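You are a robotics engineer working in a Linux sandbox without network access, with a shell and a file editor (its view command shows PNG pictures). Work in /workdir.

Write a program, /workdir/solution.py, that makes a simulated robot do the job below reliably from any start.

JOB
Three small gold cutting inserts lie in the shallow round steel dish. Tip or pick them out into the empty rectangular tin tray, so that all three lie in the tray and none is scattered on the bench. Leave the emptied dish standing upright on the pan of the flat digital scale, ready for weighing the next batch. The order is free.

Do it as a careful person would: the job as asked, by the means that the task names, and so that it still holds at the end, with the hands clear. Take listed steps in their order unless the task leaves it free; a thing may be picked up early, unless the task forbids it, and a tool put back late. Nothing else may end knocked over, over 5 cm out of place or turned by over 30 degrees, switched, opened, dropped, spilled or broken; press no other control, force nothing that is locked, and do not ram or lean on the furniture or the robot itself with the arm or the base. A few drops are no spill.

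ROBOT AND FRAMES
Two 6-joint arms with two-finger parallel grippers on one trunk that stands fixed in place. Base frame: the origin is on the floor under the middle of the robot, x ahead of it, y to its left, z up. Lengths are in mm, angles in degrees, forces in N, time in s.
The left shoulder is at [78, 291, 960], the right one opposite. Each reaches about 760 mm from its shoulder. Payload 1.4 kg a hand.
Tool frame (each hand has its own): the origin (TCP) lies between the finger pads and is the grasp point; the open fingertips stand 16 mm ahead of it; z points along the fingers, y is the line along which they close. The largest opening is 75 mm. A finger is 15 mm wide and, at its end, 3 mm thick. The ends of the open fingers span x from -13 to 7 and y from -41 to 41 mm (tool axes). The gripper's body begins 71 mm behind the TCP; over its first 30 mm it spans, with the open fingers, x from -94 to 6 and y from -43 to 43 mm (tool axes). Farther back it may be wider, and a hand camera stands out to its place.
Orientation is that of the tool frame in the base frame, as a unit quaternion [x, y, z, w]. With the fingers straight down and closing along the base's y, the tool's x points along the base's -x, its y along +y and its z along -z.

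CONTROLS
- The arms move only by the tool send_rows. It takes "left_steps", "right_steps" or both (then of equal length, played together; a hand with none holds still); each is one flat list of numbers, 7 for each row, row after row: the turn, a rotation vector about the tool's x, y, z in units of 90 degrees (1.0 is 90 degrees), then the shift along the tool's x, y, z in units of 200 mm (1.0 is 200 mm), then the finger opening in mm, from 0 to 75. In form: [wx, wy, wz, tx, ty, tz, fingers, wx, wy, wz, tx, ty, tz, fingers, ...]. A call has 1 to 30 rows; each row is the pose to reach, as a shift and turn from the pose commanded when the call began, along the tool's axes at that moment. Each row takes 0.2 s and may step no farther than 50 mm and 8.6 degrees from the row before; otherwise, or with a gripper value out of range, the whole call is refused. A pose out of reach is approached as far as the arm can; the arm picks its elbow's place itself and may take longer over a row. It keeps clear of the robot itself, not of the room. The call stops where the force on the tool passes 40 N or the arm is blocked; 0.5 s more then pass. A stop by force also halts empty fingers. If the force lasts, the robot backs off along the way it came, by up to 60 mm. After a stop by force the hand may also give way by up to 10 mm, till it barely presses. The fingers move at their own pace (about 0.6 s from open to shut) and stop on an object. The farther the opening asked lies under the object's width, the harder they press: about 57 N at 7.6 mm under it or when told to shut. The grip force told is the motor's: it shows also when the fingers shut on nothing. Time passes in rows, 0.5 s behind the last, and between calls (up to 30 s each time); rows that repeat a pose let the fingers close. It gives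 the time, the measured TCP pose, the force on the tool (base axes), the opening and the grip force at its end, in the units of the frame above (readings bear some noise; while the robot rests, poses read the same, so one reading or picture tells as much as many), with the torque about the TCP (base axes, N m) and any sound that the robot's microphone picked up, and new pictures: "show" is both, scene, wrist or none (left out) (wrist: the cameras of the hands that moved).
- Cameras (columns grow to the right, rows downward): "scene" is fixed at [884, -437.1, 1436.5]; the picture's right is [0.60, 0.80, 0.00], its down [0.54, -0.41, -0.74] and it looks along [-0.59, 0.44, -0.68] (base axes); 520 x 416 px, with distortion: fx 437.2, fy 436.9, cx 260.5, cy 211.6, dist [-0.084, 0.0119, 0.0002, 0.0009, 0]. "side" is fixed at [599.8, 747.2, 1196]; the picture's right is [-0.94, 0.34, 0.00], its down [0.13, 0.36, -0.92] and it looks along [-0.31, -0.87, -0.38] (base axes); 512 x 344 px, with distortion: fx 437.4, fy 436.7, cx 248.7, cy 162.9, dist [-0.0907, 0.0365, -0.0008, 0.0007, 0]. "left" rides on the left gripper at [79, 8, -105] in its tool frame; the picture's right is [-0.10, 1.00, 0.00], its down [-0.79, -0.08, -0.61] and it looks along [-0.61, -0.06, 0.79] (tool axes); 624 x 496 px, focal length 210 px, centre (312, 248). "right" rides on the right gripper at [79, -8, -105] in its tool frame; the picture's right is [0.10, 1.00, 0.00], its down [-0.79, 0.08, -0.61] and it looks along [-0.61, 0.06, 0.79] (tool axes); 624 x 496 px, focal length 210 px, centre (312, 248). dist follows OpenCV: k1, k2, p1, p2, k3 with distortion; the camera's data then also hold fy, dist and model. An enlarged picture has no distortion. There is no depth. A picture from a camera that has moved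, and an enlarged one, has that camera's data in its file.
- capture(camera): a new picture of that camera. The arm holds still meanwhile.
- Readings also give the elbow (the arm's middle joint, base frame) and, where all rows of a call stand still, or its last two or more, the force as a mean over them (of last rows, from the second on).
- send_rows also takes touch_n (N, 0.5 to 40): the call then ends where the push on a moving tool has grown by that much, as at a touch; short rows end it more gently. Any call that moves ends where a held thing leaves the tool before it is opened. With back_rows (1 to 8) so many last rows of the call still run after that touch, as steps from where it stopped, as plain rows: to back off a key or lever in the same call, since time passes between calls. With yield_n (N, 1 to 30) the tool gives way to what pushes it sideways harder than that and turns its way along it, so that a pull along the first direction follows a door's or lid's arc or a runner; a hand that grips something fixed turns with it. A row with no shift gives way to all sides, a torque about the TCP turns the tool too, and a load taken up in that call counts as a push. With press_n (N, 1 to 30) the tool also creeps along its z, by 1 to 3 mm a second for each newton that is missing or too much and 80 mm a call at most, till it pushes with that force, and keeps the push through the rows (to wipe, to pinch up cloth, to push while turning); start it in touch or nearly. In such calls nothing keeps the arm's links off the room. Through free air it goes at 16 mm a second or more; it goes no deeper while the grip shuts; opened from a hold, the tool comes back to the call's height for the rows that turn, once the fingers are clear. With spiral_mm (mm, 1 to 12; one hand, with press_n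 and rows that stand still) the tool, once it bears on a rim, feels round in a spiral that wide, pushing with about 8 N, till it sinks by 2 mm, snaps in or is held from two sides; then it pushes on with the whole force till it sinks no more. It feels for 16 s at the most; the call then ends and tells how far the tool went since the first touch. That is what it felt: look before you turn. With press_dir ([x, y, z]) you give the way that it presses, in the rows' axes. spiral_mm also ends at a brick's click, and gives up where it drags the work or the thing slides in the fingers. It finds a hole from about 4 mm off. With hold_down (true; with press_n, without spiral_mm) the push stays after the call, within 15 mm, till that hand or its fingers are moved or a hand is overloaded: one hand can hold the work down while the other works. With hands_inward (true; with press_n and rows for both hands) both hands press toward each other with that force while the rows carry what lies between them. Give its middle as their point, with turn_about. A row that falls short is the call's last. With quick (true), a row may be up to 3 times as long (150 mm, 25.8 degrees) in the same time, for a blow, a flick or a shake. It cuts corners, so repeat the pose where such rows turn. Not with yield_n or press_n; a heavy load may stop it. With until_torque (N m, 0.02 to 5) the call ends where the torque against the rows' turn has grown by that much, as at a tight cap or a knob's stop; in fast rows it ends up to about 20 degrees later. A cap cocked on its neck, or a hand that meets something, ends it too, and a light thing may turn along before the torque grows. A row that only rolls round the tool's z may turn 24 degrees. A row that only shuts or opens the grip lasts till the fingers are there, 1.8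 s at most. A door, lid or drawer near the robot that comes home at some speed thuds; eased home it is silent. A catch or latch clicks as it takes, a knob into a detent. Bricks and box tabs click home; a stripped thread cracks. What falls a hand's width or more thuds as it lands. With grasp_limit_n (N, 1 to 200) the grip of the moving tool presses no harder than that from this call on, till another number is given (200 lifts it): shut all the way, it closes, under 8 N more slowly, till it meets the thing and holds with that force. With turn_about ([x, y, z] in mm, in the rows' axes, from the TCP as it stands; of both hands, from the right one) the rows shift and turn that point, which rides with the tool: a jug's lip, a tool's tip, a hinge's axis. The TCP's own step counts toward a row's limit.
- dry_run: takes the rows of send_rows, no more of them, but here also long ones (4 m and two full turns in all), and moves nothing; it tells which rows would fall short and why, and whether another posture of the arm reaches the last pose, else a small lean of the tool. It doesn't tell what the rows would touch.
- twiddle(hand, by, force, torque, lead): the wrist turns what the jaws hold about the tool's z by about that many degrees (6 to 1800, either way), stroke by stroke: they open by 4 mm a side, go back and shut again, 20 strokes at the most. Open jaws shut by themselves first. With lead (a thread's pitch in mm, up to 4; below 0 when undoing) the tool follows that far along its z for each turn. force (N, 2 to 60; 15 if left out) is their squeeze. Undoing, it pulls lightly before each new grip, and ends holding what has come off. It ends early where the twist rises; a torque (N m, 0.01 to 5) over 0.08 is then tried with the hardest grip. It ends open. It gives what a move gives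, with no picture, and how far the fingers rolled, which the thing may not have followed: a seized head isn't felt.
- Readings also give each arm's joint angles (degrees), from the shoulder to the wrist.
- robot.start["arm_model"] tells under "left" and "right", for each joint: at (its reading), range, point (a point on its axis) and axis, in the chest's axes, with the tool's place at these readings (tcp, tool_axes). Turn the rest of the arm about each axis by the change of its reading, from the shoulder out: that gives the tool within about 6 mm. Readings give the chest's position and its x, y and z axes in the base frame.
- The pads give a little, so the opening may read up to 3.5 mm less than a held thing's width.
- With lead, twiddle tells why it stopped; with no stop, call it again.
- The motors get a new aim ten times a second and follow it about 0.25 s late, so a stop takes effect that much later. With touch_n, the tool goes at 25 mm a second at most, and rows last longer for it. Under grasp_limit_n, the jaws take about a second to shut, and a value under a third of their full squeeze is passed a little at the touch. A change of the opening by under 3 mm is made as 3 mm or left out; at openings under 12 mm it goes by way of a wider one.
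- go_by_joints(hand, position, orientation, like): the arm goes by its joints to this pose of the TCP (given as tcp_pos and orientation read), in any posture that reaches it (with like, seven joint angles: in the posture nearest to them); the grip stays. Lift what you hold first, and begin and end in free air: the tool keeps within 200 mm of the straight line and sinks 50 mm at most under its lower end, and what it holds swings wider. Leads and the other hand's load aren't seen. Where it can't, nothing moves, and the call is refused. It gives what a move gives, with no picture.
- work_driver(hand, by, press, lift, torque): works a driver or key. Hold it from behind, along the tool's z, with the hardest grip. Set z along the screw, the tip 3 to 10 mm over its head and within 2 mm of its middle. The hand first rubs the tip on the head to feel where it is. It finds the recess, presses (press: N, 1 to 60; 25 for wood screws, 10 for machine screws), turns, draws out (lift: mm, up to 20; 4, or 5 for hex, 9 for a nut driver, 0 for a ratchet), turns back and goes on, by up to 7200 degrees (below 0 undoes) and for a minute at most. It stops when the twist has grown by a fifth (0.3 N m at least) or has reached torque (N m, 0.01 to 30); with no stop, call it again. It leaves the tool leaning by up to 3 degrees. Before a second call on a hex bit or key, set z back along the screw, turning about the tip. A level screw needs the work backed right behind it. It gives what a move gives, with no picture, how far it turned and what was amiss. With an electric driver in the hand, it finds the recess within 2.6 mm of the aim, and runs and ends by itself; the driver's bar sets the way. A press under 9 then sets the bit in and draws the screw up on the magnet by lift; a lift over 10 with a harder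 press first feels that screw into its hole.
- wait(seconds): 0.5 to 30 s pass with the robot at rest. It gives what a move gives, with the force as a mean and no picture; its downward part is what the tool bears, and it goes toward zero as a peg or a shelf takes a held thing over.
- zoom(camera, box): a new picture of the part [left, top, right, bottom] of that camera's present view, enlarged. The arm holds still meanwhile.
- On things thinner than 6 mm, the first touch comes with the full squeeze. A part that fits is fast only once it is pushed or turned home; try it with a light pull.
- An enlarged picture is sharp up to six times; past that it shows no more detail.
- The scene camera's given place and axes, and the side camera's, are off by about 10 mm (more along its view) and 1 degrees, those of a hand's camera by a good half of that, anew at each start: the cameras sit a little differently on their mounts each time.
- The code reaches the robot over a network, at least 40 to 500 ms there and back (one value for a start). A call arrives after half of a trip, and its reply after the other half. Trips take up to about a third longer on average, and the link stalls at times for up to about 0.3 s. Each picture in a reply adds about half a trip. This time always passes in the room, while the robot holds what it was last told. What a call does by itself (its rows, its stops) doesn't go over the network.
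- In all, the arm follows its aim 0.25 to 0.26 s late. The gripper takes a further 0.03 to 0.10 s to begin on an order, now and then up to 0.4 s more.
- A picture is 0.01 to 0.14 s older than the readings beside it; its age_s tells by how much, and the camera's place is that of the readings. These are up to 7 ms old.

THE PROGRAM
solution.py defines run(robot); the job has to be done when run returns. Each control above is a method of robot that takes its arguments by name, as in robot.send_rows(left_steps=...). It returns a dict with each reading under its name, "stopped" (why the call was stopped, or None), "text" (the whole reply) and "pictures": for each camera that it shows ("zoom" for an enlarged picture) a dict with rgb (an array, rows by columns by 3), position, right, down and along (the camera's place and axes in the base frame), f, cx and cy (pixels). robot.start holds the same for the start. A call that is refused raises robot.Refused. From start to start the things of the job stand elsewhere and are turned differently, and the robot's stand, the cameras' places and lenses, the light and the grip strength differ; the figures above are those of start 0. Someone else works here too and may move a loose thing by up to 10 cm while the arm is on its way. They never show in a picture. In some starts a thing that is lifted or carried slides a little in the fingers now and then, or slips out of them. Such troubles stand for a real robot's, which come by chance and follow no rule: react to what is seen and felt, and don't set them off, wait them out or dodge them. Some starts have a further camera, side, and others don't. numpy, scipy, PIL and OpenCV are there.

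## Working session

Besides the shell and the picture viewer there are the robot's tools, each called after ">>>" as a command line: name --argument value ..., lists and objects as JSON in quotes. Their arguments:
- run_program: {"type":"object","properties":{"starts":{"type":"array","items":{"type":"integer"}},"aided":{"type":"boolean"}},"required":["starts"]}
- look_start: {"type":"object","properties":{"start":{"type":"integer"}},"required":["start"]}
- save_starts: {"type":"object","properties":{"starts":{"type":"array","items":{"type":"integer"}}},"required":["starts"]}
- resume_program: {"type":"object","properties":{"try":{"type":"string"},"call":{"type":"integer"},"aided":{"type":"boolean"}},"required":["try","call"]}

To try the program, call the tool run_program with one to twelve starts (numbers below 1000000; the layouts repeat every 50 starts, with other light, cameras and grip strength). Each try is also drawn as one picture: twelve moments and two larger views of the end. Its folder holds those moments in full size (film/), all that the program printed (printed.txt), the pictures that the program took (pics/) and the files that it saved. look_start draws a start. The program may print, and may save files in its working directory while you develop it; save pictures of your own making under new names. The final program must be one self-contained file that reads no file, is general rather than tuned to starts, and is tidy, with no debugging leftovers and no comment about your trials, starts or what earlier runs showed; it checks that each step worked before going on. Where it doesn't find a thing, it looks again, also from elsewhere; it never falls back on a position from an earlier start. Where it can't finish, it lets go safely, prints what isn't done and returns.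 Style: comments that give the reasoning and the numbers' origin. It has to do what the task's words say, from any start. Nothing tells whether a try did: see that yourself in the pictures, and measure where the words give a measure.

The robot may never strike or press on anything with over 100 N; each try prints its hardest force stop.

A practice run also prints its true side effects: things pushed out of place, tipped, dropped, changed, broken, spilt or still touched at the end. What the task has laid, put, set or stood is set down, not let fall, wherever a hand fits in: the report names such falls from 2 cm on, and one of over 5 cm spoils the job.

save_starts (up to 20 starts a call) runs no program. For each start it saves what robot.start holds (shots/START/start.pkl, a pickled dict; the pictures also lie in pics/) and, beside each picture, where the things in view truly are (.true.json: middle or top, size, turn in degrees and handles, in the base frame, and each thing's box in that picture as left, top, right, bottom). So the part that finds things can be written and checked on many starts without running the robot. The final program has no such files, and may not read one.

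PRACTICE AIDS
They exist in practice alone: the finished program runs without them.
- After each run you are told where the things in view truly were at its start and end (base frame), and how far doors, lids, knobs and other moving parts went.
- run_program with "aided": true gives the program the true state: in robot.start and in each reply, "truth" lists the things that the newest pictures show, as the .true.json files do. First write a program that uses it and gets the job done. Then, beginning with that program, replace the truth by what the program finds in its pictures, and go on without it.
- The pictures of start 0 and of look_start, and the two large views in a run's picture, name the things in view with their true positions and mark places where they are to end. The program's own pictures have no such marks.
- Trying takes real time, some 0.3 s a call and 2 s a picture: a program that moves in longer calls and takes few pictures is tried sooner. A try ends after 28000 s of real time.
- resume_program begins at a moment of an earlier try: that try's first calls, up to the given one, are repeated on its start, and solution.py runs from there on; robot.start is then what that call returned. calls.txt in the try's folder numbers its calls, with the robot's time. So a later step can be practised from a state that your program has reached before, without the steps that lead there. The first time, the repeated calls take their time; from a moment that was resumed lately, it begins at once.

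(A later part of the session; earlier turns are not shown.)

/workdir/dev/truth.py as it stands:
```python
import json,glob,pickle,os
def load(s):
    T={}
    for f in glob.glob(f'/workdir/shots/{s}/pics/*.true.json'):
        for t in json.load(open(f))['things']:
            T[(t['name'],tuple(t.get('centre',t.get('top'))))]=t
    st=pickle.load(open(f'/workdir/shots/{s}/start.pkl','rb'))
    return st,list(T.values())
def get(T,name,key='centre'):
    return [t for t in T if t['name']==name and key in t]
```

```bash
cd /workdir; cat > dev/kin.py <<'E'
import numpy as np
from scipy.spatial.transform import Rotation as Ro
def rot(v): return Ro.from_rotvec(v,degrees=True).as_matrix()
class Kin:
    def __init__(s,start,h):
        m=start['arm_model'][h]; s.use=[0,1,3,4,5,6]
        s.at=np.array(m['at'])[s.use]; s.rng=np.array(m['range'])[s.use]; s.pt=np.array(m['point'])[s.use]; s.ax=np.array(m['axis'])[s.use]
        s.tcp=np.array(m['tcp']); s.R0=np.array(m['tool_axes']).T; s.chest=np.array(start['chest position'])
    def fk(s,q):
        R=np.eye(3); t=np.zeros(3); A=[];P=[]
        for i in range(6):
            A.append(R@s.ax[i]); P.append(R@s.pt[i]+t+s.chest)
            Q=rot(s.ax[i]*(q[i]-s.at[i])); t=t+R@(s.pt[i]-Q@s.pt[i]); R=R@Q
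        p=R@s.tcp+t+s.chest
        J=np.array([np.r_[np.cross(a,p-c),a] for a,c in zip(A,P)]).T
        return p,R@s.R0,J
    def ik(s,p,R,q=None):
        q=(s.at if q is None else q).copy()
        for _ in range(60):
            a,B,J=s.fk(q); e=np.r_[p-a,200*Ro.from_matrix(R@B.T).as_rotvec()]
            if np.linalg.norm(e)<0.05: break
            J=J*np.r_[1,1,1,200,200,200][:,None]
            dq=np.degrees(np.linalg.solve(J.T@J+25*np.eye(6),J.T@e)); q=q+dq*min(1,15/np.abs(dq).max())
        return q,np.linalg.norm(e),min((q-s.rng[:,0]).min(),(s.rng[:,1]-q).min())
E
python3 - <<'E'
import sys; sys.path.insert(0,'dev')
from truth import *
from kin import *
np.set_printoptions(precision=1,suppress=True,linewidth=200)
st,T=load(0); k=Kin(st,'right')
L=pickle.load(open('runs/003_start0/log.pkl','rb'))
for l in L[:3]+L[-3:]:
    o=l[3]; q=np.array(o['right_joint angles'])[k.use]; p,R,J=k.fk(q); print(q,p,o['right_tcp_pos'])
D=np.diag([-1.,1,-1])
for lean in (0,10,15,20,25,30,40):
  print('lean',lean)
  for r in (300,350,400,450,500,550,600,650):
    zs=[]
    for z in range(790,1120,10):
        q,e,m=k.ik(np.array([60+r,-300,z]),rot([0,-lean,0])@D)
        if e<1 and m>1: zs.append(z)
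    print('  r',r,(min(zs),max(zs)) if zs else None,end='')
  print()
E
```

```text
[35.1 33.  58.7 87.5 89.7 35.2] [354.2 -61.3 993.4] [353.9, -61.3, 993.3]
[35.2 40.4 51.1 87.7 89.7 35.3] [376.  -45.  973.9] [375.5, -45.0, 974.2]
[40.2 28.7 82.6 68.8 89.7 40.2] [318.4 -43.5 918.3] [318.5, -43.1, 918.5]
[40.4 31.6 92.6 56.  89.8 40.4] [315.7 -44.3 856.6] [315.5, -44.3, 856.7]
[40.4 31.3 91.8 56.9 89.8 40.4] [316.7 -43.5 861.8] [316.3, -43.6, 861.5]
[40.3 28.1 79.7 72.4 89.8 40.2] [317.1 -44.1 934.9] [316.7, -44.0, 935.1]
lean 0
  r 300 (790, 1010)  r 350 (790, 990)  r 400 (790, 960)  r 450 (790, 900)  r 500 None  r 550 None  r 600 None  r 650 None
lean 10
  r 300 (790, 1060)  r 350 (790, 1050)  r 400 (790, 1020)  r 450 (790, 980)  r 500 (790, 900)  r 550 None  r 600 None  r 650 None
lean 15
  r 300 (790, 1080)  r 350 (790, 1070)  r 400 (790, 1050)  r 450 (790, 1010)  r 500 (790, 950)  r 550 (790, 800)  r 600 None  r 650 None
lean 20
  r 300 (790, 1110)  r 350 (790, 1100)  r 400 (790, 1080)  r 450 (790, 1040)  r 500 (790, 990)  r 550 (790, 880)  r 600 None  r 650 None
lean 25
  r 300 (790, 1110)  r 350 (790, 1110)  r 400 (790, 1100)  r 450 (790, 1070)  r 500 (790, 1020)  r 550 (790, 940)  r 600 None  r 650 None
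lean 30
  r 300 (790, 1110)  r 350 (790, 1110)  r 400 (790, 1110)  r 450 (790, 1100)  r 500 (790, 1060)  r 550 (790, 980)  r 600 (790, 870)  r 650 None
lean 40
  r 300 (790, 1110)  r 350 (790, 1110)  r 400 (790, 1110)  r 450 (790, 1110)  r 500 (790, 1110)  r 550 (790, 1060)  r 600 (790, 980)  r 650 (790, 840)
```

View /workdir/runs/003_start0/film.png

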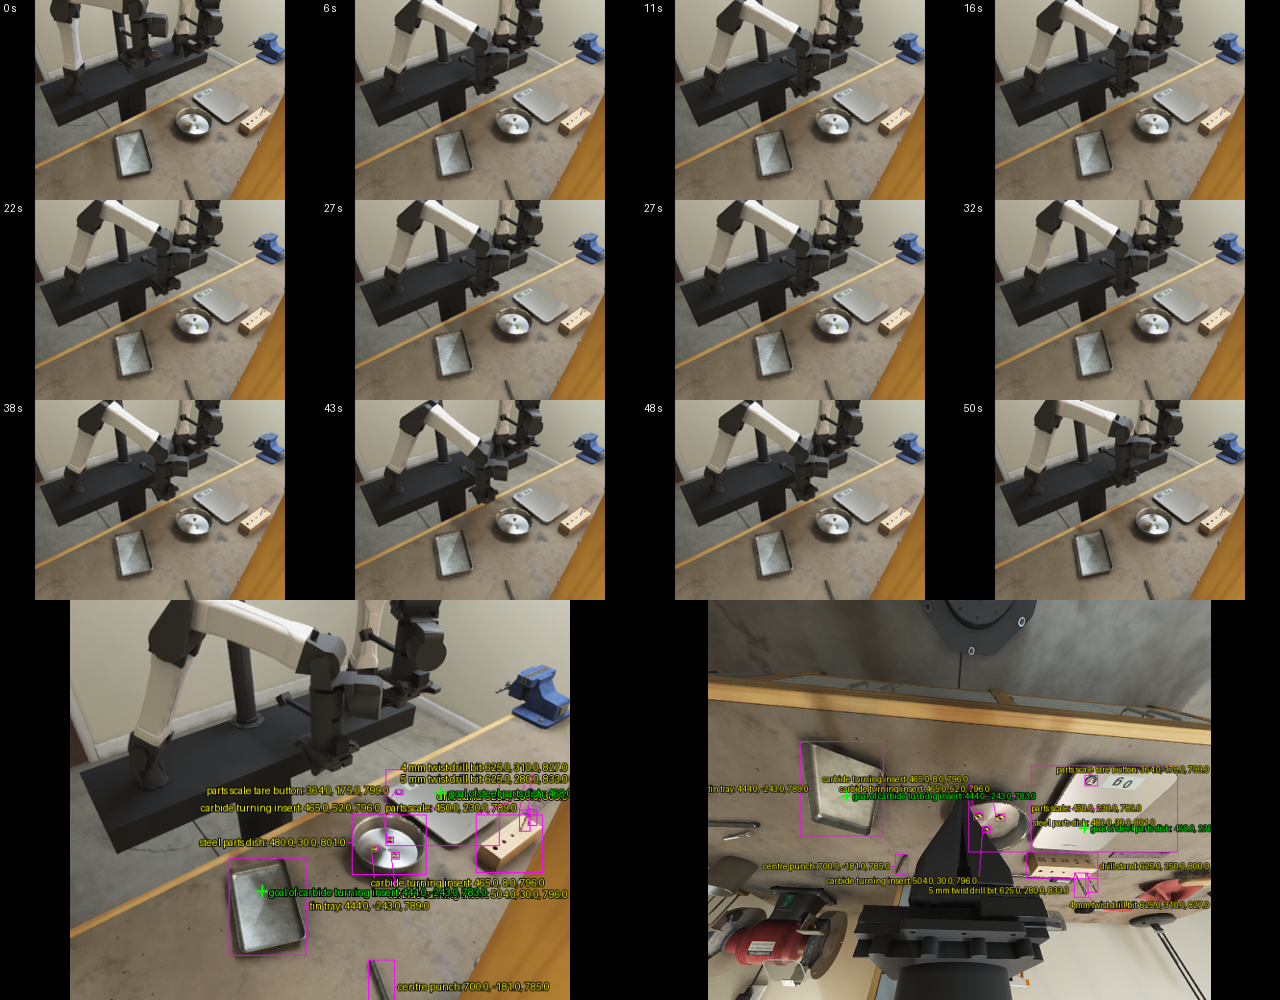

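```bash
cd /workdir; cat dev/kin.py > dev/base.py; cat >> dev/base.py <<'E'
import pickle
np.set_printoptions(precision=1,suppress=True,linewidth=200)
LOG=[]
def pose(az,lean):
    return rot([0,0,az])@rot([0,-lean,0])@np.diag([-1.,1,-1])
class Arm:
    def __init__(s,robot,h):
        s.r=robot;s.h=h;s.k=Kin(robot.start,h);s.take(robot.start);s.cp=s.p.copy();s.cR=s.R.copy();s.w=75;s.cq=s.q.copy()
        s.base=s.k.pt[0]+s.k.chest
    def az(s,p): return np.degrees(np.arctan2(p[1]-s.base[1],p[0]-s.base[0]))
    def take(s,o):
        s.o=o;s.p=np.array(o[s.h+'_tcp_pos']);s.R=Ro.from_quat(o[s.h+'_orientation']).as_matrix();s.F=np.array(o[s.h+'_contact_force']);s.q=np.array(o[s.h+'_joint angles'])[s.k.use]
    def go(s,p,R=None,w=None,step=25,hold=0,tag='',**kw):
        R=s.cR if R is None else R; w=s.w if w is None else w
        d=s.cR.T@(np.array(p)-s.cp); rv=Ro.from_matrix(s.cR.T@R).as_rotvec(degrees=True)
        n=int(max(1,np.ceil(np.linalg.norm(d)/step),np.ceil(np.linalg.norm(rv)/6)))
        rows=[]
        for i in list(range(1,n+1))+[n]*hold:
            rows+=list(rv*i/n/90)+list(d*i/n/200)+[w]
            s.cq,e,m=s.k.ik(s.cp+s.cR@d*i/n,s.cR@rot(rv*i/n),s.cq)
            if e>1 or m<0: print('IK!',i,e,m,s.cq)
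        o=s.r.send_rows(**{s.h+'_steps':[float(x) for x in rows]},**kw)
        s.cp=np.array(p,float);s.cR=R;s.w=w;s.take(o)
        print(tag,'cmd',s.cp,'err',s.p-s.cp,'dq',s.q-s.cq,'F',s.F,'w',o[s.h+'_width'],o[s.h+'_grasp_force'],o['stopped'], [l for l in o['text'].split('\n') if ':' not in l or 'reach' in l] or '')
        LOG.append((tag,s.cp,s.cR,s.cq,o))
        return o
def proj(c,P):
    d=np.array(P)-c['position']; z=d@c['along']
    return np.array([c['cx']+c['f']*(d@c['right'])/z,c['cy']+c['f']*(d@c['down'])/z])
def zoom(robot,cam,u,h,tag):
    o=robot.zoom(camera=cam,box=[int(u[0]-h*1.25),int(u[1]-h),int(u[0]+h*1.25),int(u[1]+h)]); LOG.append((tag,None,None,None,o)); return o
E
cp dev/base.py solution.py; cat >> solution.py <<'E'
def run(robot):
    T=robot.start['truth']
    d=[t for t in T if t['name']=='steel parts dish'][0]['centre']
    a=Arm(robot,'right')
    x,y=d[:2]; az=a.az(d); P=robot.start['pictures']
    a.go([x-60,y-50,950],pose(az,22),show='wrist',tag='hi')
    a.go([x,y,880],w=30,show='wrist',tag='h880')
    zoom(robot,'side',proj(P['side'],a.p+[0,0,20]),50,'z')
    zoom(robot,'scene',proj(P['scene'],a.p+[0,0,20]),50,'z')
    zoom(robot,'right',(312,200),100,'z')
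    a.go([x,y,850],w=0,show='wrist',tag='h850',hold=3)
    zoom(robot,'right',(312,230),48,'z')
    for z in range(838,795,-3): a.go([x,y,z],tag='z-')
    o=robot.capture(camera='right'); LOG.append(('c',None,None,None,o))
    zoom(robot,'side',proj(P['side'],a.p+[0,0,20]),50,'z')
    zoom(robot,'scene',proj(P['scene'],a.p+[0,0,20]),50,'z')
    zoom(robot,'right',(312,230),48,'z')
    for z in range(802,830,4): a.go([x,y,z],tag='z+')
    a.go([x,y,870],w=30)
    t=[t for t in T if t['name']=='tin tray'][0]; t=t.get('top',t.get('centre'))
    a.go([t[0],t[1],870],pose(a.az(t),20),show='wrist')
    a.go([t[0],t[1],830],pose(a.az(t),20),show='wrist')
    a.go([t[0]+40,t[1],930],pose(a.az(t),10),show='wrist')
    pickle.dump(LOG,open('log.pkl','wb'))
E
```

```text
(no output)
```

>>> run_program --starts '[0]' --aided true

```text
start 0: the program ran to its end; ended at 30 s after 37 calls; force stops 0; side effects: none; picture: runs/004_start0/film.png
truly, at the start (base frame, mm): carbide turning insert middle [465.0, 52.0, 796.0], turned -90.0 degrees; tin tray top [444.0, -243.0, 783.0], turned 159.0 degrees; carbide turning insert middle [465.0, 8.0, 796.0], turned -90.0 degrees; carbide turning insert middle [504.0, 30.0, 796.0], turned -90.0 degrees; steel parts dish middle [480.0, 30.0, 801.0], turned -90.0 degrees; parts scale pan top [468.0, 230.0, 798.0], turned -90.0 degrees; parts scale tare button middle [364.0, 175.0, 799.0], slid to -0.0 (shut 0.0, open 2.0); parts scale middle [450.0, 230.0, 789.0], turned -90.0 degrees; tin tray middle [444.0, -243.0, 789.0], turned 159.0 degrees; 5 mm twist drill bit middle [625.0, 280.0, 833.0], turned -145.0 degrees; drill stand middle [625.0, 250.0, 800.0], turned -90.0 degrees; 4 mm twist drill bit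 middle [625.0, 310.0, 827.0], turned 90.0 degrees
truly, at the end (base frame, mm): carbide turning insert middle [465.0, 52.0, 796.0], turned -90.0 degrees; tin tray top [444.0, -243.0, 783.0], turned 159.0 degrees; carbide turning insert middle [465.0, 8.0, 796.0], turned -90.0 degrees; carbide turning insert middle [504.0, 30.0, 796.0], turned -90.0 degrees; steel parts dish middle [480.0, 30.0, 801.0], turned -90.0 degrees; parts scale pan top [468.0, 230.0, 798.0], turned -90.0 degrees; tin tray middle [444.0, -243.0, 789.0], turned 159.0 degrees; parts scale tare button middle [364.0, 175.0, 799.0], slid to -0.0 (shut 0.0, open 2.0); centre punch middle [700.0, -181.0, 785.0], turned -22.0 degrees; parts scale middle [450.0, 230.0, 789.0], turned -90.0 degrees; cut-off axle rod middle [555.0, -550.0, 786.0], turned -87.0 degrees; cut-off bolt middle [599.0, -548.0, 785.0], turned -70.0 degrees; 5 mm twist drill bit middle [625.0, 280.0, 833.0], turned -145.0 degrees; drill stand middle [625.0, 250.0, 800.0], turned -90.0 degrees; 4 mm twist drill bit middle [625.0, 310.0, 827.0], turned 90.0 degrees; left eye shield middle [854.0, -423.0, 995.0], turned to -0.0 degrees (shut 0.0, open 95.0)
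truly, parts that move: parts scale tare button slides from 0 (shut) to 2 (open) mm: -0 at the start, -0 to -0 on the way, -0 at the end; caliper slider slides from 0 (shut) to 140 (open) mm: 0 at the start, 0 to 0 on the way, 0 at the end; left eye shield turns from 0 (shut) to 95 (open) degrees: -0 at the start, -0 to -0 on the way, -0 at the end
ne 
z- cmd [480.  30. 826.] err [0.4 2.2 8. ] dq [ 0.1 -0.7 -0.4  0.4  0.1  0.1] F [2.6 2.8 1.1] w 0.0 44.2 None 
z- cmd [480.  30. 823.] err [0.8 2.6 9.6] dq [ 0.2 -0.7 -0.7  0.7  0.1  0.1] F [-0.7  0.8  1.7] w 0.0 44.0 None 
z- cmd [480.  30. 820.] err [0.9 2.7 9.1] dq [ 0.2 -0.5 -1.   0.8  0.1  0.1] F [-0.2  1.5  1.1] w 0.0 44.2 None 
z- cmd [480.  30. 817.] err [0.6 2.4 7.6] dq [ 0.1 -0.6 -0.5  0.5  0.1  0.1] F [1.2 2.1 0.9] w 0.0 43.8 None 
z- cmd [480.  30. 814.] err [1.5 2.2 9. ] dq [ 0.1 -0.6 -0.8  0.6  0.1 -0. ] F [-0.2  0.3  1.7] w 0.0 43.4 None 
z- cmd [480.  30. 811.] err [1.1 2.  8.4] dq [ 0.1 -0.7 -0.6  0.6  0.1 -0. ] F [-2.2 -0.6  2.3] w 0.0 43.4 None 
z- cmd [480.  30. 808.] err [1.5 2.2 9.3] dq [ 0.1 -0.6 -0.8  0.8  0.1 -0. ] F [ 0.  -0.8  1.4] w 0.0 44.6 None 
z- cmd [480.  30. 805.] err [1.5 2.2 8.7] dq [ 0.1 -0.6 -0.7  0.6  0.1 -0. ] F [0.5 0.9 0.8] w 0.0 44.1 None 
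z- cmd [480.  30. 802.] err [1.6 2.6 8.8] dq [ 0.1 -0.5 -1.   0.8  0.1  0.1] F [-0.5  0.8  1.4] w 0.0 44.4 None 
z- cmd [480.  30. 799.] err [ 1.6  2.7 11.6] dq [ 0.1 -0.7 -1.2  1.2  0.1  0.1] F [1.5 2.5 4.2] w 0.0 43.7 None 
z- cmd [480.  30. 796.] err [ 1.6  2.7 14.4] dq [ 0.1 -1.  -1.5  1.7  0.1  0.1] F [2.6 2.8 6.1] w 0.0 43.5 None 
z+ cmd [480.  30. 802.] err [1.7 2.6 8.8] dq [ 0.1 -0.5 -1.   0.8  0.1 -0. ] F [-0.6  0.4  2.6] w 0.0 43.8 None 
z+ cmd [480.  30. 806.] err [1.7 2.7 5. ] dq [ 0.1 -0.2 -0.7  0.2  0.1 -0. ] F [-2.  -0.6  2.1] w 0.0 44.2 None 
z+ cmd [480.  30. 810.] err [1.7 2.7 1.2] dq [ 0.1  0.1 -0.2 -0.5  0.1 -0. ] F [-0.6 -0.3  0.2] w 0.0 43.6 None 
z+ cmd [480.  30. 814.] err [ 1.3  1.9 -2.5] dq [ 0.1  0.3  0.1 -0.9  0.1 -0. ] F [-3.3 -1.3 -1.1] w 0.0 43.2 None 
z+ cmd [480.  30. 818.] err [-1.3 -0.3 -4.9] dq [ 0.   0.6  0.  -0.1  0.1 -0. ] F [-4.5 -2.7 -2. ] w 0.0 43.8 None 
z+ cmd [480.  30. 822.] err [-1.9 -0.4 -7. ] dq [ 0.1  0.8  0.  -0.2  0.1 -0. ] F [-2.1 -1.4 -2. ] w 0.0 44.0 None 
z+ cmd [480.  30. 826.] err [-2.4 -0.7 -9.7] dq [ 0.1  1.   0.1 -0.2  0.1 -0. ] F [ 1.9  1.3 -2.8] w 0.0 43.8 None 
 cmd [480.  30. 870.] err [-1.4 -1.4 -9.7] dq [ 0.   1.1 -0.1  0.1 -0.  -0. ] F [-6.4 -3.7 -2.9] w 30.0 0.1 None 
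 cmd [ 444. -243.  870.] err [ 0.4 -0.1 -3.6] dq [-0.1  0.8 -0.2 -0.   0.1  0.2] F [ 4.5  1.5 -0.7] w 30.0 0.0 None 
 cmd [ 444. -243.  830.] err [2.6 0.5 4.8] dq [ 0.  -0.3 -0.7  0.5  0.1  0.2] F [-1.4 -0.1  2.6] w 30.0 0.0 None 
 cmd [ 484. -243.  930.] err [0.  3.  2.6] dq [ 0.3 -0.4  0.  -0.1  0.   0.2] F [-9.7 -1.3 -2.5] w 30.0 0.1 None
```

```bash
cd /workdir; head -8 runs/004_start0/printed.txt; cat > dev/sheet.py <<'E'
import sys,cv2,numpy as np,os
out=sys.argv[1]; cols=int(sys.argv[2]); W=int(sys.argv[3]); H=int(W*0.8)
ims=[]
for f in sys.argv[4:]:
    a=cv2.imread(f); k=min(W/a.shape[1],H/a.shape[0]); a=cv2.resize(a,None,fx=k,fy=k,interpolation=cv2.INTER_AREA)[:H,:W]
    im=np.zeros((H,W,3),np.uint8); im[:a.shape[0],:a.shape[1]]=a
    t=os.path.basename(f)[:-4]
    if f.startswith('runs/'): t=f.split('/')[1].replace('_start',':')+' '+t
    cv2.putText(im,t,(5,16),0,0.5,(0,255,255),1); ims.append(im)
while len(ims)%cols: ims.append(ims[0]*0)
cv2.imwrite(out,np.vstack([np.hstack(ims[i:i+cols]) for i in range(0,len(ims),cols)]))
E
ls runs/004_start0/pics/*.png | grep -v 000_; python3 dev/sheet.py view/a.png 4 480 $(ls runs/004_start0/pics/*.png | grep -v 000_); cat runs/004_start0/pics/005_zoom.json; python3 -c "
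import cv2;print(cv2.imread('runs/004_start0/pics/005_zoom.png').shape)"
```

```text
hi cmd [420. -20. 950.] err [-2.7 -0.3  3. ] dq [ 0.2 -0.3 -0.1  0.7  0.2  0.1] F [-1.8  0.5 -0.5] w 75.0 0.0 None 
h880 cmd [480.  30. 880.] err [-1.5  0.8  4.8] dq [ 0.2 -1.1  1.1 -0.6  0.3 -0. ] F [-8.7 -7.3 -3.1] w 29.7 0.0 None 
h850 cmd [480.  30. 850.] err [0.2 2.1 9.4] dq [ 0.1 -0.7 -0.7  0.6  0.1 -0. ] F [-1.3  0.1  1.7] w 0.0 43.5 None 
z- cmd [480.  30. 838.] err [0.2 2.5 8.1] dq [ 0.2 -0.6 -0.6  0.5  0.1  0.1] F [2.3 2.9 1.6] w 0.0 44.3 None 
z- cmd [480.  30. 835.] err [0.7 2.5 9.3] dq [ 0.2 -0.7 -0.7  0.6  0.1  0.1] F [-0.3  0.8  3.1] w 0.0 43.7 None 
z- cmd [480.  30. 832.] err [-0.1  1.8  7.4] dq [ 0.2 -0.7 -0.4  0.5  0.1  0.1] F [0.9 1.3 1.6] w 0.0 43.6 None 
z- cmd [480.  30. 829.] err [0.4 2.4 8.6] dq [ 0.2 -0.6 -0.7  0.6  0.1  0.1] F [0.1 0.6 2.4] w 0.0 43.8 None 
z- cmd [480.  30. 826.] err [0.4 2.2 8. ] dq [ 0.1 -0.7 -0.4  0.4  0.1  0.1] F [2.6 2.8 1.1] w 0.0 44.2 None 
runs/004_start0/pics/001_right.png
runs/004_start0/pics/002_right.png
runs/004_start0/pics/003_zoom.png
runs/004_start0/pics/004_zoom.png
runs/004_start0/pics/005_zoom.png
runs/004_start0/pics/006_right.png
runs/004_start0/pics/008_zoom.png
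runs/004_start0/pics/026_right.png
runs/004_start0/pics/027_zoom.png
runs/004_start0/pics/028_zoom.png
runs/004_start0/pics/029_zoom.png
runs/004_start0/pics/039_right.png
runs/004_start0/pics/040_right.png
runs/004_start0/pics/042_right.png
{"position": [393.7, -45.5, 950.5], "right": [-0.6885, 0.7241, -0.0408], "down": [0.3347, 0.3672, 0.8679], "along": [0.6434, 0.5839, -0.4952], "f": 521.5, "cx": 312.0, "cy": 367.0, "age_s": 0.031}(496, 624, 3)
```

View /workdir/view/a.png

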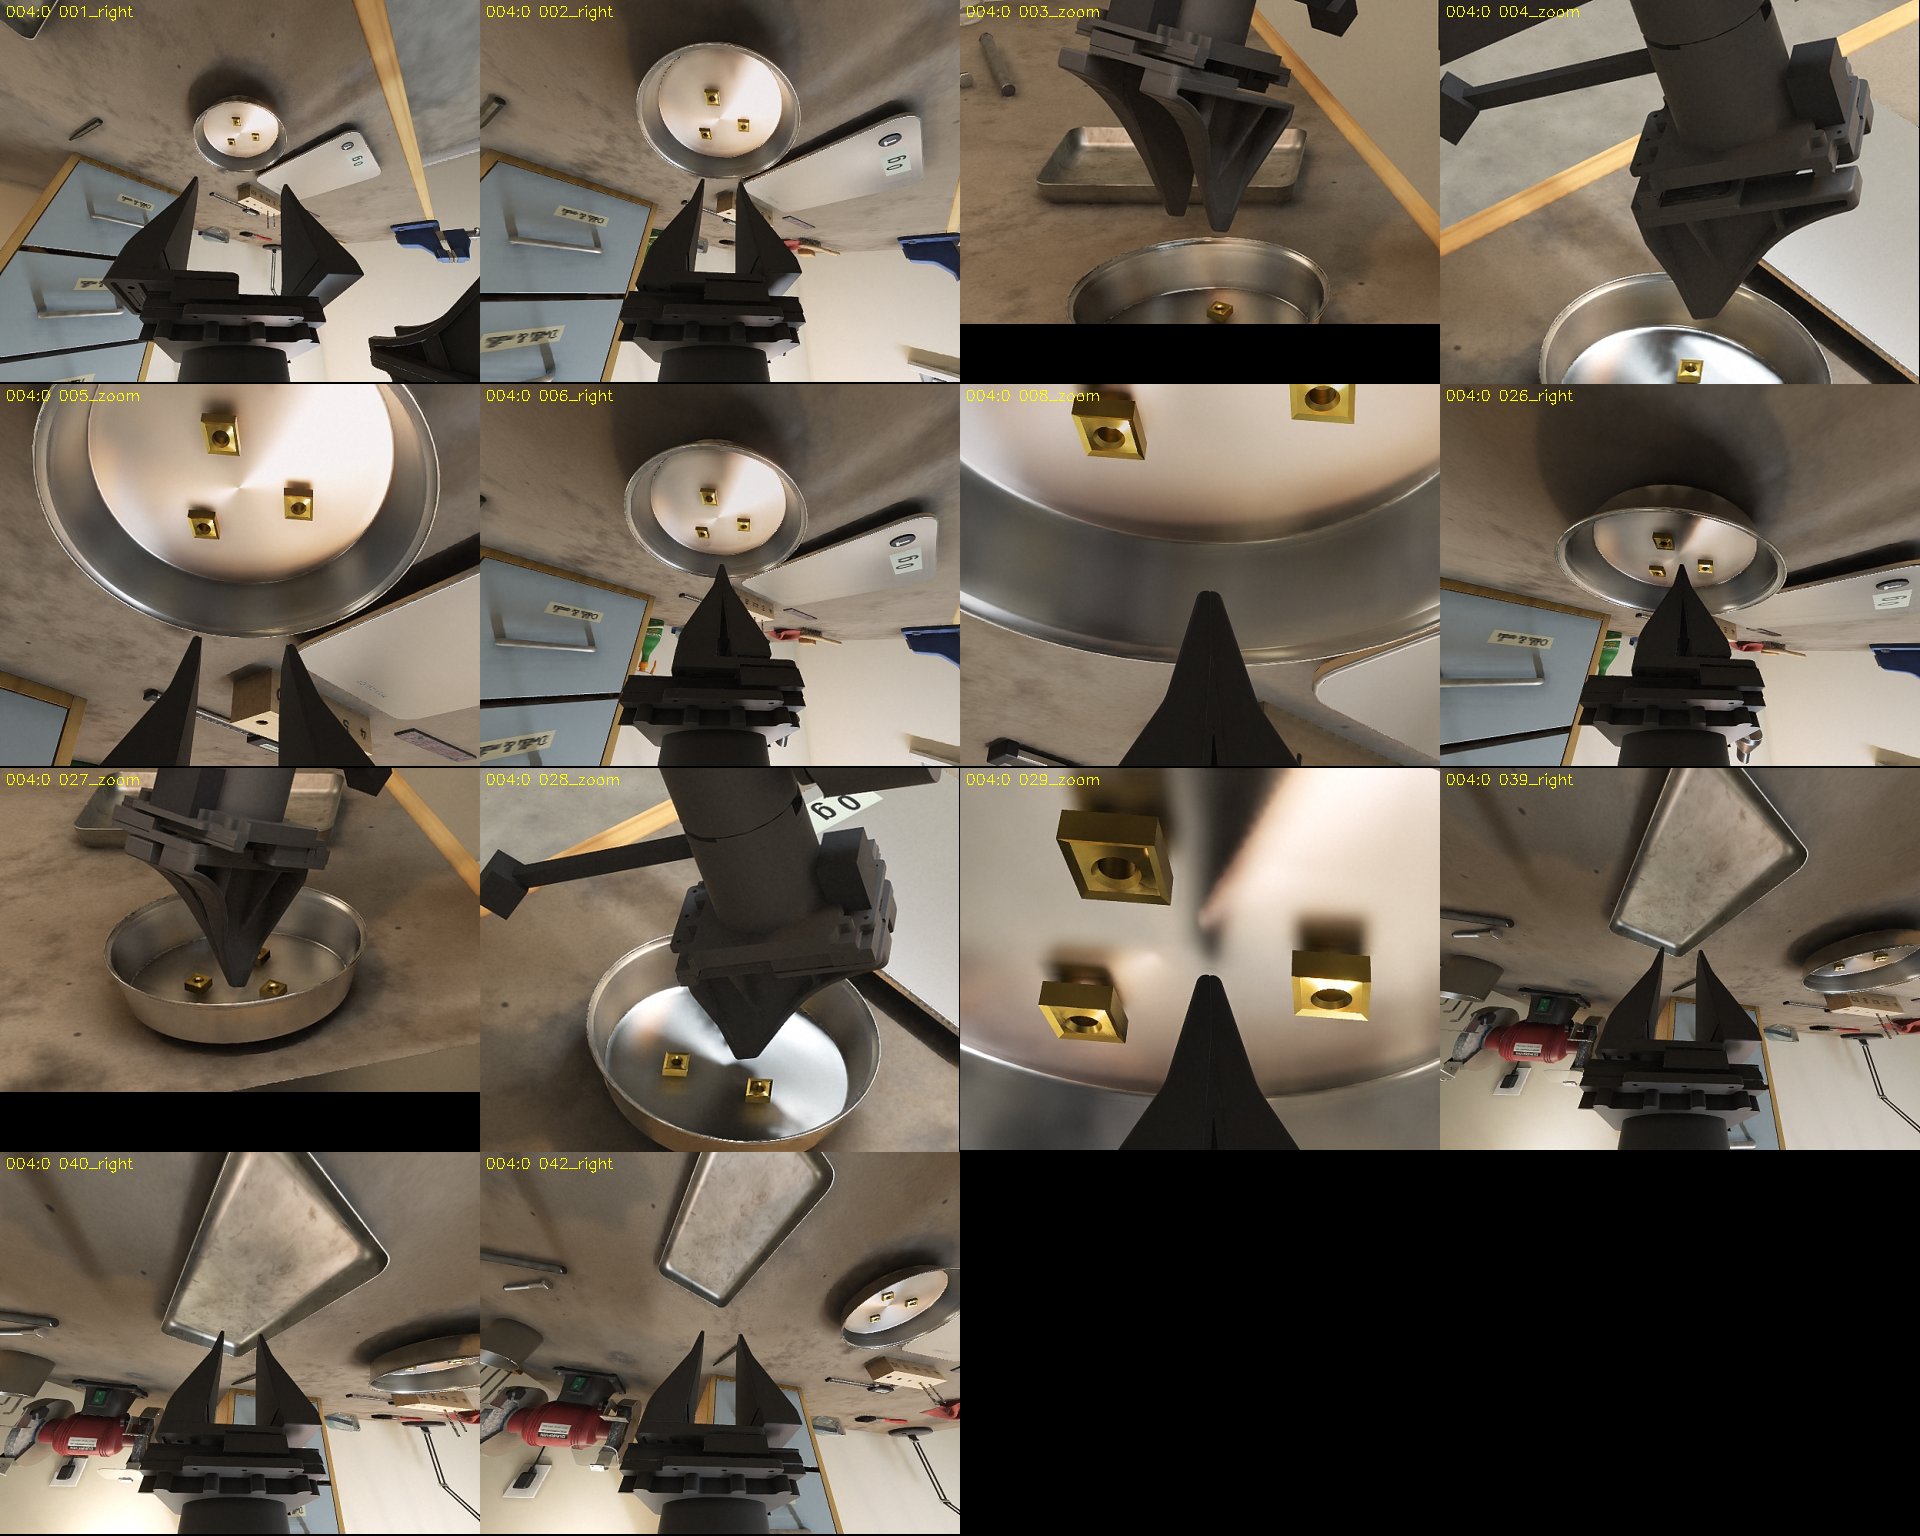

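```bash
cd /workdir; cp dev/base.py solution.py; cat >> solution.py <<'E'
TIP=np.array([0,0,16.])
def lean_for(a,p,az,lo=20,side=0):
    for l in range(lo,50,2):
        R=rot([0,0,az])@rot([side,0,0])@pose(0,l)
        q,e,m=a.k.ik(np.array(p)-R@TIP,R)
        if e<1 and m>3 and q[2]>15: return l
    return 50
def tip(a): return a.p+a.R@TIP
def to(a,p,R=None,n=1,**kw):
    R=a.cR if R is None else R
    o=a.go(np.array(p)-R@TIP,R,**kw)
    for i in range(n-1):
        o=a.go(a.cp+np.array(p)-tip(a),**kw)
    return o
def touch(a,xy,zf):
    lags=[]
    for i in range(30):
        t=tip(a); dz=-8 if t[2]>zf+16 else -3
        z0=a.p[2]
        a.go(a.cp+[0.7*(xy[0]-t[0]),0.7*(xy[1]-t[1]),dz],tag='dn')
        lag=a.p[2]-a.cp[2]
        if lags and lag>np.median(lags[-3:])+3.5: break
        if z0-a.p[2]>-0.6*dz: lags.append(lag)
    print('TOUCH',tip(a))
def cap(robot,c,tag):
    o=robot.capture(camera=c); LOG.append((tag,None,None,None,o)); return o
def run(robot):
  try:
    def find(T,n,k='centre'): return [t for t in T if t['name']==n and k in t]
    T=robot.start['truth']; LOG.append(('start',None,None,None,robot.start))
    d=np.array(find(T,'steel parts dish')[0]['centre']); tr=find(T,'tin tray')[0]; t=np.array(tr['centre']); pan=np.array(find(T,'parts scale pan','top')[0]['top'])
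    a=Arm(robot,'right'); b=Arm(robot,'left')
    def survey(a,p,tag,back=55,z=930):
        az=a.az(p); u=np.array([np.cos(np.radians(az)),np.sin(np.radians(az)),0]); s=np.array([p[0],p[1],z])-back*u
        to(a,s,pose(az,lean_for(a,s,az,14)),w=60,show='wrist',tag=tag)
    b.go([300,300,980],pose(0,10))
    survey(a,t,'sv_tray')
    survey(a,d,'sv_dish')
    zoom(robot,'right',(312,235),60,'tips60')
    ins=[np.array(i['centre']) for i in find(T,'carbide turning insert')]
    for k,i in enumerate(ins):
        az=50; h=np.array([i[0],i[1],840]); l=lean_for(a,h+[0,0,10],az)
        print('lean',l)
        to(a,h,pose(az,l),w=34,show='wrist',tag='hover')
        zoom(robot,'right',(312,200),70,'hoverz')
        touch(a,i,794)
        cap(robot,'right','low')
        zoom(robot,'right',(312,230),48,'lowz')
        a.go(a.cp,w=0,hold=3,tag='close',grasp_limit_n=20)
        a.go(a.cp+[0,0,62],tag='lift',step=12)
        zoom(robot,'right',(312,230),48,'heldz')
        ya=np.radians(tr['yaw']); g=t+(k-1)*35*np.array([np.cos(ya),np.sin(ya),0]); g[2]=845; az=a.az(g)
        to(a,g,pose(az,lean_for(a,g,az)),show='wrist',tag='tray')
        touch(a,g,783)
        a.go(a.cp,w=30,hold=2,tag='open')
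        a.go(a.cp+[0,0,80],tag='up',show='wrist')
    survey(a,t,'sv_tray2')
    a.go([300,-300,980],pose(0,10))
    survey(b,pan,'sv_scale',back=40)
    zoom(robot,'left',(312,235),60,'tips60')
    survey(b,d,'sv_dishL')
    az=b.az(d)+6; v=np.array([-np.sin(np.radians(az)),np.cos(np.radians(az)),0]); g=d+69*v; g[2]=803
    l=lean_for(b,g+[0,0,50],az,side=-12); R=rot([0,0,az])@rot([-12,0,0])@pose(0,l); print('lean',l)
    to(b,g+[0,0,45],R,w=36,show='wrist',tag='rimhover')
    for z in (830,815,803): b.go(b.cp+np.array([g[0],g[1],z])-tip(b),tag='rim')
    cap(robot,'left','rimlow')
    b.go(b.cp,w=0,hold=3,tag='close',show='wrist')
    z0=tip(b)[2]
    b.go(b.cp+[0,0,50],tag='lift',step=10,show='wrist')
    P=robot.start['pictures']
    zoom(robot,'side',proj(P['side'],d+[0,0,40]),60,'sidez')
    az2=b.az(pan)+6; v2=np.array([-np.sin(np.radians(az2)),np.cos(np.radians(az2)),0]); g2=pan+69*v2; g2[2]=z0+38
    b.go(g2-b.cR@TIP+[0,0,6],rot([0,0,az2-az])@b.cR,step=15,show='both',tag='overscale')
    touch(b,g2,z0+18)
    b.go(b.cp,w=36,hold=2,tag='open')
    b.go(b.cp+[0,0,70],tag='up',show='wrist')
    survey(b,pan,'sv_scale2',back=40)
  finally:
    pickle.dump(LOG,open('log.pkl','wb'))
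E
```

```text
(no output)
```

>>> run_program --starts '[1,7]' --aided true

```text
start 1: the program ran to its end; ended at 110 s after 101 calls; force stops 0; side effects: none; picture: runs/005_start1/film.png
truly, at the start (base frame, mm): carbide turning insert middle [515.0, 52.0, 796.0], turned -90.0 degrees; tin tray top [559.0, -216.0, 783.0], turned 156.0 degrees; carbide turning insert middle [515.0, 8.0, 796.0], turned -90.0 degrees; carbide turning insert middle [554.0, 30.0, 796.0], turned -90.0 degrees; steel parts dish middle [530.0, 30.0, 801.0], turned -90.0 degrees; parts scale pan top [518.0, 230.0, 798.0], turned -90.0 degrees; parts scale tare button middle [414.0, 175.0, 799.0], slid to -0.0 (shut 0.0, open 2.0); tin tray middle [559.0, -216.0, 789.0], turned 156.0 degrees; parts scale middle [500.0, 230.0, 789.0], turned -90.0 degrees
truly, at the end (base frame, mm): carbide turning insert middle [504.0, -120.0, 798.0], turned -118.0 degrees; tin tray top [557.0, -258.0, 783.0], turned 172.0 degrees; carbide turning insert middle [554.0, -258.0, 786.0], turned -114.0 degrees; carbide turning insert middle [527.0, -157.0, 801.0], turned -118.0 degrees; steel parts dish middle [506.0, -147.0, 805.0], turned -118.0 degrees; parts scale pan top [518.0, 230.0, 798.0], turned -90.0 degrees; parts scale middle [500.0, 230.0, 789.0], turned -90.0 degrees; parts scale tare button middle [414.0, 175.0, 799.0], slid to -0.0 (shut 0.0, open 2.0); 5 mm twist drill bit middle [675.0, 280.0, 833.0], turned -145.0 degrees; 4 mm twist drill bit middle [675.0, 310.0, 827.0], turned 90.0 degrees; drill stand middle [675.0, 250.0, 800.0], turned -90.0 degrees; tin tray middle [557.0, -258.0, 789.0], turned 172.0 degrees; flat steel bar middle [635.0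, 450.0, 782.0], turned -85.0 degrees; digital caliper middle [770.0, 245.0, 784.0], turned -90.0 degrees; caliper slider middle [779.0, 312.0, 787.0], slid to 0.0 (shut 0.0, open 140.0); cut-off axle rod middle [605.0, -550.0, 786.0], turned -87.0 degrees
truly, parts that move: parts scale tare button slides from 0 (shut) to 2 (open) mm: -0 at the start, -0 to -0 on the way, -0 at the end; caliper slider slides from 0 (shut) to 140 (open) mm: 0 at the start, 0 to 0 on the way, 0 at the end; left tool rest slides from 0 (shut) to 14 (open) mm: 0 at the start, 0 to 0 on the way, 0 at the end; left eye shield turns from 0 (shut) to 95 (open) degrees: -0 at the start, -0 to -0 on the way, -0 at the end
None 
dn cmd [ 515.9 -229.7  844. ] err [ 10.5  31.8 -13.7] dq [ 1.3  1.6  1.5 -6.8 -6.   1.5] F [4.9 5.3 2.7] w 7.3 20.7 None 
dn cmd [ 512.2 -234.5  836. ] err [14.  35.9 -6.8] dq [ 1.7  1.3  0.6 -6.4 -6.4  1.6] F [5.3 5.7 5.8] w 7.2 19.3 None 
TOUCH [ 532.3 -195.4  814.8]
open cmd [ 512.2 -234.5  836. ] err [ 12.6  19.  -11.6] dq [ 0.9  1.3  1.4 -6.4 -3.1  1.1] F [1.6 3.2 3.7] w 30.2 0.8 None 
up cmd [ 512.2 -234.5  916. ] err [ -4.3   0.9 -34.1] dq [-0.   1.2  5.9 -6.2 -0.7  0. ] F [-4.2 -0.6 -1.9] w 30.0 0.0 None 
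sv_tray2 cmd [ 500.9 -225.8  945.5] err [ -0.4  -1.7 -22.1] dq [-0.4 -1.4  7.3 -6.9 -0.4 -0.5] F [-7.3 -1.4 -2.1] w 60.0 0.0 None 
 cmd [ 300. -300.  980.] err [  1.3  -1.4 -29.6] dq [-0.2  0.5  6.3 -6.9 -0.  -0.3] F [5.6 0.3 2.3] w 60.0 0.1 None 
sv_scale cmd [474.6 236.6 945.5] err [-1.7  3.   3.1] dq [-0.4 -0.6  0.2  0.3  0.   0. ] F [0.5 0.9 0.6] w 60.0 0.1 None 
sv_dishL cmd [478.9  59.3 945.5] err [-1.8  2.1  5.3] dq [-0.1 -0.8  0.3  0.5  0.1  0.2] F [-4.1  3.2 -1.8] w 60.0 0.1 None 
lean 20
rimhover cmd [554.2  98.2 862.7] err [-0.3  2.1  6. ] dq [-0.1 -1.4  1.3 -0.4  0.4 -0. ] F [ 6.2 -2.4  1.7] w 36.0 0.0 None 
rim cmd [554.3  96.  838.7] err [1.9 0.9 7.7] dq [-0.  -1.   0.1  0.1  0.3 -0.2] F [ 0.7 -0.3  1.7] w 36.0 0.0 None 
rim cmd [552.   97.3 821.9] err [-0.1  1.4  4.8] dq [ 0.  -1.1  1.1 -0.5  0.3 -0.1] F [ 5.9 -1.9  1.8] w 36.0 0.1 None 
rim cmd [554.1  96.7 812.9] err [-1.3  0.7  5.8] dq [ 0.1 -1.3  1.2 -0.3  0.3  0. ] F [-7.6  3.5  0. ] w 36.0 0.1 None 
close cmd [554.1  96.7 812.9] err [-1.1  0.8  5.3] dq [ 0.  -1.1  1.  -0.2  0.2 -0.1] F [-6.7  1.   0.7] w 0.0 39.0 None 
lift cmd [554.1  96.7 862.9] err [-2.8  2.4 -9.1] dq [-0.1  0.6  0.7 -0.2  0.2 -0.1] F [ 2.3 -1.  -1.4] w 0.0 38.7 None 
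overscale cmd [517.5 304.  862.2] err [-0.6  0.8 -3.5] dq [ 0.   0.7 -0.6  0.5  0.3  0.2] F [ 7.2  0.2 -0.2] w 0.0 38.4 None 
dn cmd [516.9 302.2 854.2] err [-0.9  2.  -1.8] dq [-0.1  0.3 -0.3  0.4  0.2  0. ] F [5.5 0.7 0.7] w 0.0 38.8 None 
dn cmd [516.9 300.9 846.2] err [-0.5  1.9  1.8] dq [-0.2 -0.2 -0.1  0.4  0.2 -0. ] F [3.1 0.9 0.5] w 0.0 38.5 None 
TOUCH [521.7 299.5 833.3]
open cmd [516.9 300.9 846.2] err [-0.8  1.5  1.5] dq [-0.1 -0.2 -0.1  0.3  0.2 -0. ] F [3.  1.  0.9] w 36.0 0.0 None 
up cmd [516.9 300.9 916.2] err [-4.6  0.1 -7.5] dq [ 0.  -0.   1.6 -0.7  0.2  0.1] F [-0.6  0.9 -1.6] w 36.0 0.0 None 
sv_scale2 cmd [474.6 236.6 945.5] err [-0.7  2.1 -6.1] dq [-0.3  0.1  1.2 -0.9 -0.2 -0.4] F [-3.   1.9 -2.5] w 60.0 0.2 None

start 7: the program ran to its end; ended at 170 s after 156 calls; force stops 1, the hardest at 61 N; side effects: none; picture: runs/005_start7/film.png
truly, at the start (base frame, mm): carbide turning insert middle [415.0, 2.0, 796.0], turned -90.0 degrees; tin tray top [429.0, -286.0, 783.0], turned -142.0 degrees; carbide turning insert middle [415.0, -42.0, 796.0], turned -90.0 degrees; carbide turning insert middle [454.0, -20.0, 796.0], turned -90.0 degrees; steel parts dish middle [430.0, -20.0, 801.0], turned -90.0 degrees; parts scale pan top [418.0, 180.0, 798.0], turned -90.0 degrees; parts scale tare button middle [314.0, 125.0, 799.0], slid to -0.0 (shut 0.0, open 2.0); parts scale middle [400.0, 180.0, 789.0], turned -90.0 degrees; tin tray middle [429.0, -286.0, 789.0], turned -142.0 degrees; 5 mm twist drill bit middle [575.0, 230.0, 833.0], turned -145.0 degrees; 4 mm twist drill bit middle [575.0, 260.0, 827.0], turned 90.0 degrees; drill stand middle [575.0, 200.0, 800.0], turned -90.0 degrees; flat steel bar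 middle [535.0, 400.0, 782.0], turned -85.0 degrees; centre punch middle [650.0, -230.0, 785.0], turned -22.0 degrees; digital caliper middle [670.0, 195.0, 784.0], turned -90.0 degrees
truly, at the end (base frame, mm): carbide turning insert middle [460.0, -276.0, 786.0], turned -133.0 degrees; tin tray top [434.0, -302.0, 783.0], turned -141.0 degrees; carbide turning insert middle [430.0, -294.0, 786.0], turned -136.0 degrees; carbide turning insert middle [401.0, -312.0, 786.0], turned -140.0 degrees; steel parts dish middle [422.0, 172.0, 819.0], turned -72.0 degrees; parts scale pan top [418.0, 180.0, 798.0], turned -90.0 degrees; parts scale middle [400.0, 180.0, 789.0], turned -90.0 degrees; parts scale tare button middle [314.0, 125.0, 799.0], slid to -0.0 (shut 0.0, open 2.0); tin tray middle [434.0, -302.0, 789.0], turned -141.0 degrees; 5 mm twist drill bit middle [575.0, 230.0, 833.0], turned -145.0 degrees; 4 mm twist drill bit middle [575.0, 260.0, 827.0], turned 90.0 degrees; drill stand middle [575.0, 200.0, 800.0], turned -90.0 degrees; flat steel bar middle [535.0, 400.0, 782.0], turned -85.0 degrees; digital caliper middle [670.0, 195.0, 784.0], turned -90.0 degrees; caliper slider middle [679.0, 262.0, 787.0], slid to 0.0 (shut 0.0, open 140.0); centre punch middle [650.0, -230.0, 785.0], turned -22.0 degrees
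truly, parts that move: parts scale tare button slides from 0 (shut) to 2 (open) mm: -0 at the start, -0 to -0 on the way, -0 at the end; caliper slider slides from 0 (shut) to 140 (open) mm: 0 at the start, 0 to 0 on the way, 0 at the end
 2.8 -0.6 -0.9] F [0.6 5.7 8.3] w 4.4 59.9 None 
dn cmd [425.7 244.4 821.2] err [ 2.5  7.9 16.5] dq [-1.4 -2.  -1.5  3.1 -0.6 -0.9] F [ 0.5  6.3 11.1] w 4.4 59.8 None 
dn cmd [425.6 244.  818.2] err [ 2.7  8.7 18.4] dq [-1.6 -2.2 -1.5  3.4 -0.7 -1. ] F [-0.6  6.  11. ] w 4.6 60.2 None 
dn cmd [425.5 243.2 815.2] err [ 2.7  9.1 20.8] dq [-1.7 -2.6 -1.6  3.7 -0.8 -1. ] F [-1.6  7.5 11.7] w 4.8 60.4 None 
dn cmd [425.5 242.8 812.2] err [ 3.   9.8 23.1] dq [-1.8 -3.  -1.7  4.1 -0.8 -1.2] F [-1.8  7.7 13.8] w 4.8 60.0 None 
dn cmd [425.2 242.2 809.2] err [ 3.3 10.2 25.9] dq [-1.9 -3.2 -2.1  4.8 -0.8 -1.3] F [-1.4  7.6 17. ] w 4.8 59.7 None 
dn cmd [424.9 241.7 806.2] err [ 3.7 10.7 28.6] dq [-2.  -3.6 -2.3  5.4 -0.8 -1.4] F [-1.3  8.7 18.4] w 4.8 59.4 None 
dn cmd [424.5 241.1 803.2] err [ 4.1 11.3 31.1] dq [-2.  -3.9 -2.5  5.8 -1.  -1.5] F [-1.2  9.2 21.1] w 4.8 60.3 None 
dn cmd [424.1 240.6 800.2] err [ 4.5 11.7 33.8] dq [-2.1 -4.3 -2.7  6.3 -1.  -1.5] F [-1.6 10.1 22.6] w 4.8 60.1 None 
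dn cmd [423.7 240.2 797.2] err [ 5.  11.7 36.4] dq [-2.2 -4.6 -3.   6.9 -1.  -1.6] F [-2.9 10.3 23.8] w 4.8 59.7 None 
dn cmd [423.3 240.1 794.2] err [ 5.4 11.7 39.2] dq [-2.1 -5.1 -3.   7.2 -1.  -1.5] F [-2.4 11.6 24.8] w 4.8 60.1 None 
dn cmd [422.7 240.  791.2] err [ 6.1 11.7 42. ] dq [-2.1 -5.6 -3.   7.4 -1.  -1.6] F [-3.3 11.1 26.9] w 4.8 60.0 None 
dn cmd [422.1 240.  788.2] err [ 6.7 11.7 44.8] dq [-2.2 -5.9 -3.3  8.1 -1.1 -1.6] F [-5.5 10.9 28.7] w 4.8 60.2 None 
dn cmd [421.5 240.  785.2] err [ 7.3 11.8 47.3] dq [-2.4 -6.3 -3.4  8.3 -1.3 -1.6] F [-5.6 11.  30.1] w 4.6 59.9 None 
dn cmd [420.8 240.  782.2] err [ 7.3 11.8 47.8] dq [-2.4 -6.5 -3.4  8.6 -1.3 -1.6] F [-5.7 11.  30.7] w 4.6 59.9 None 
dn cmd [420.6 239.9 779.2] err [ 7.1 11.9 49.6] dq [-2.4 -6.7 -3.5  9.  -1.4 -1.6] F [-6.1 10.9 30.9] w 4.6 60.6 None 
dn cmd [420.8 239.9 776.2] err [ 7.  11.9 52.2] dq [-2.4 -7.2 -3.5  9.4 -1.4 -1.5] F [-6.8 11.8 33. ] w 4.6 60.1 None 
TOUCH [432.9 247.4 813.9]
open cmd [420.8 239.9 776.2] err [17.4  6.2 48.9] dq [-2.3 -6.2 -3.2  5.6 -2.9 -0.8] F [-1.5  1.1  6.7] w 18.4 0.1 stopped in row 1 (left hand): the force on the tool passed its limit at 61 N (the readings are from after the stop); the commanded pose is now the measured one 
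up cmd [420.8 239.9 846.2] err [ 9.1 11.2 34.9] dq [-2.2 -3.7 -3.3  4.6 -1.  -0.9] F [-0.8  0.5 -3.1] w 35.9 0.0 None 
sv_scale2 cmd [376.4 193.9 945.5] err [ 6.1 14.4 31.1] dq [-2.5 -2.3 -4.2  4.1  0.1 -1.5] F [-1.7  1.4 -3.1] w 59.8 0.1 None
```

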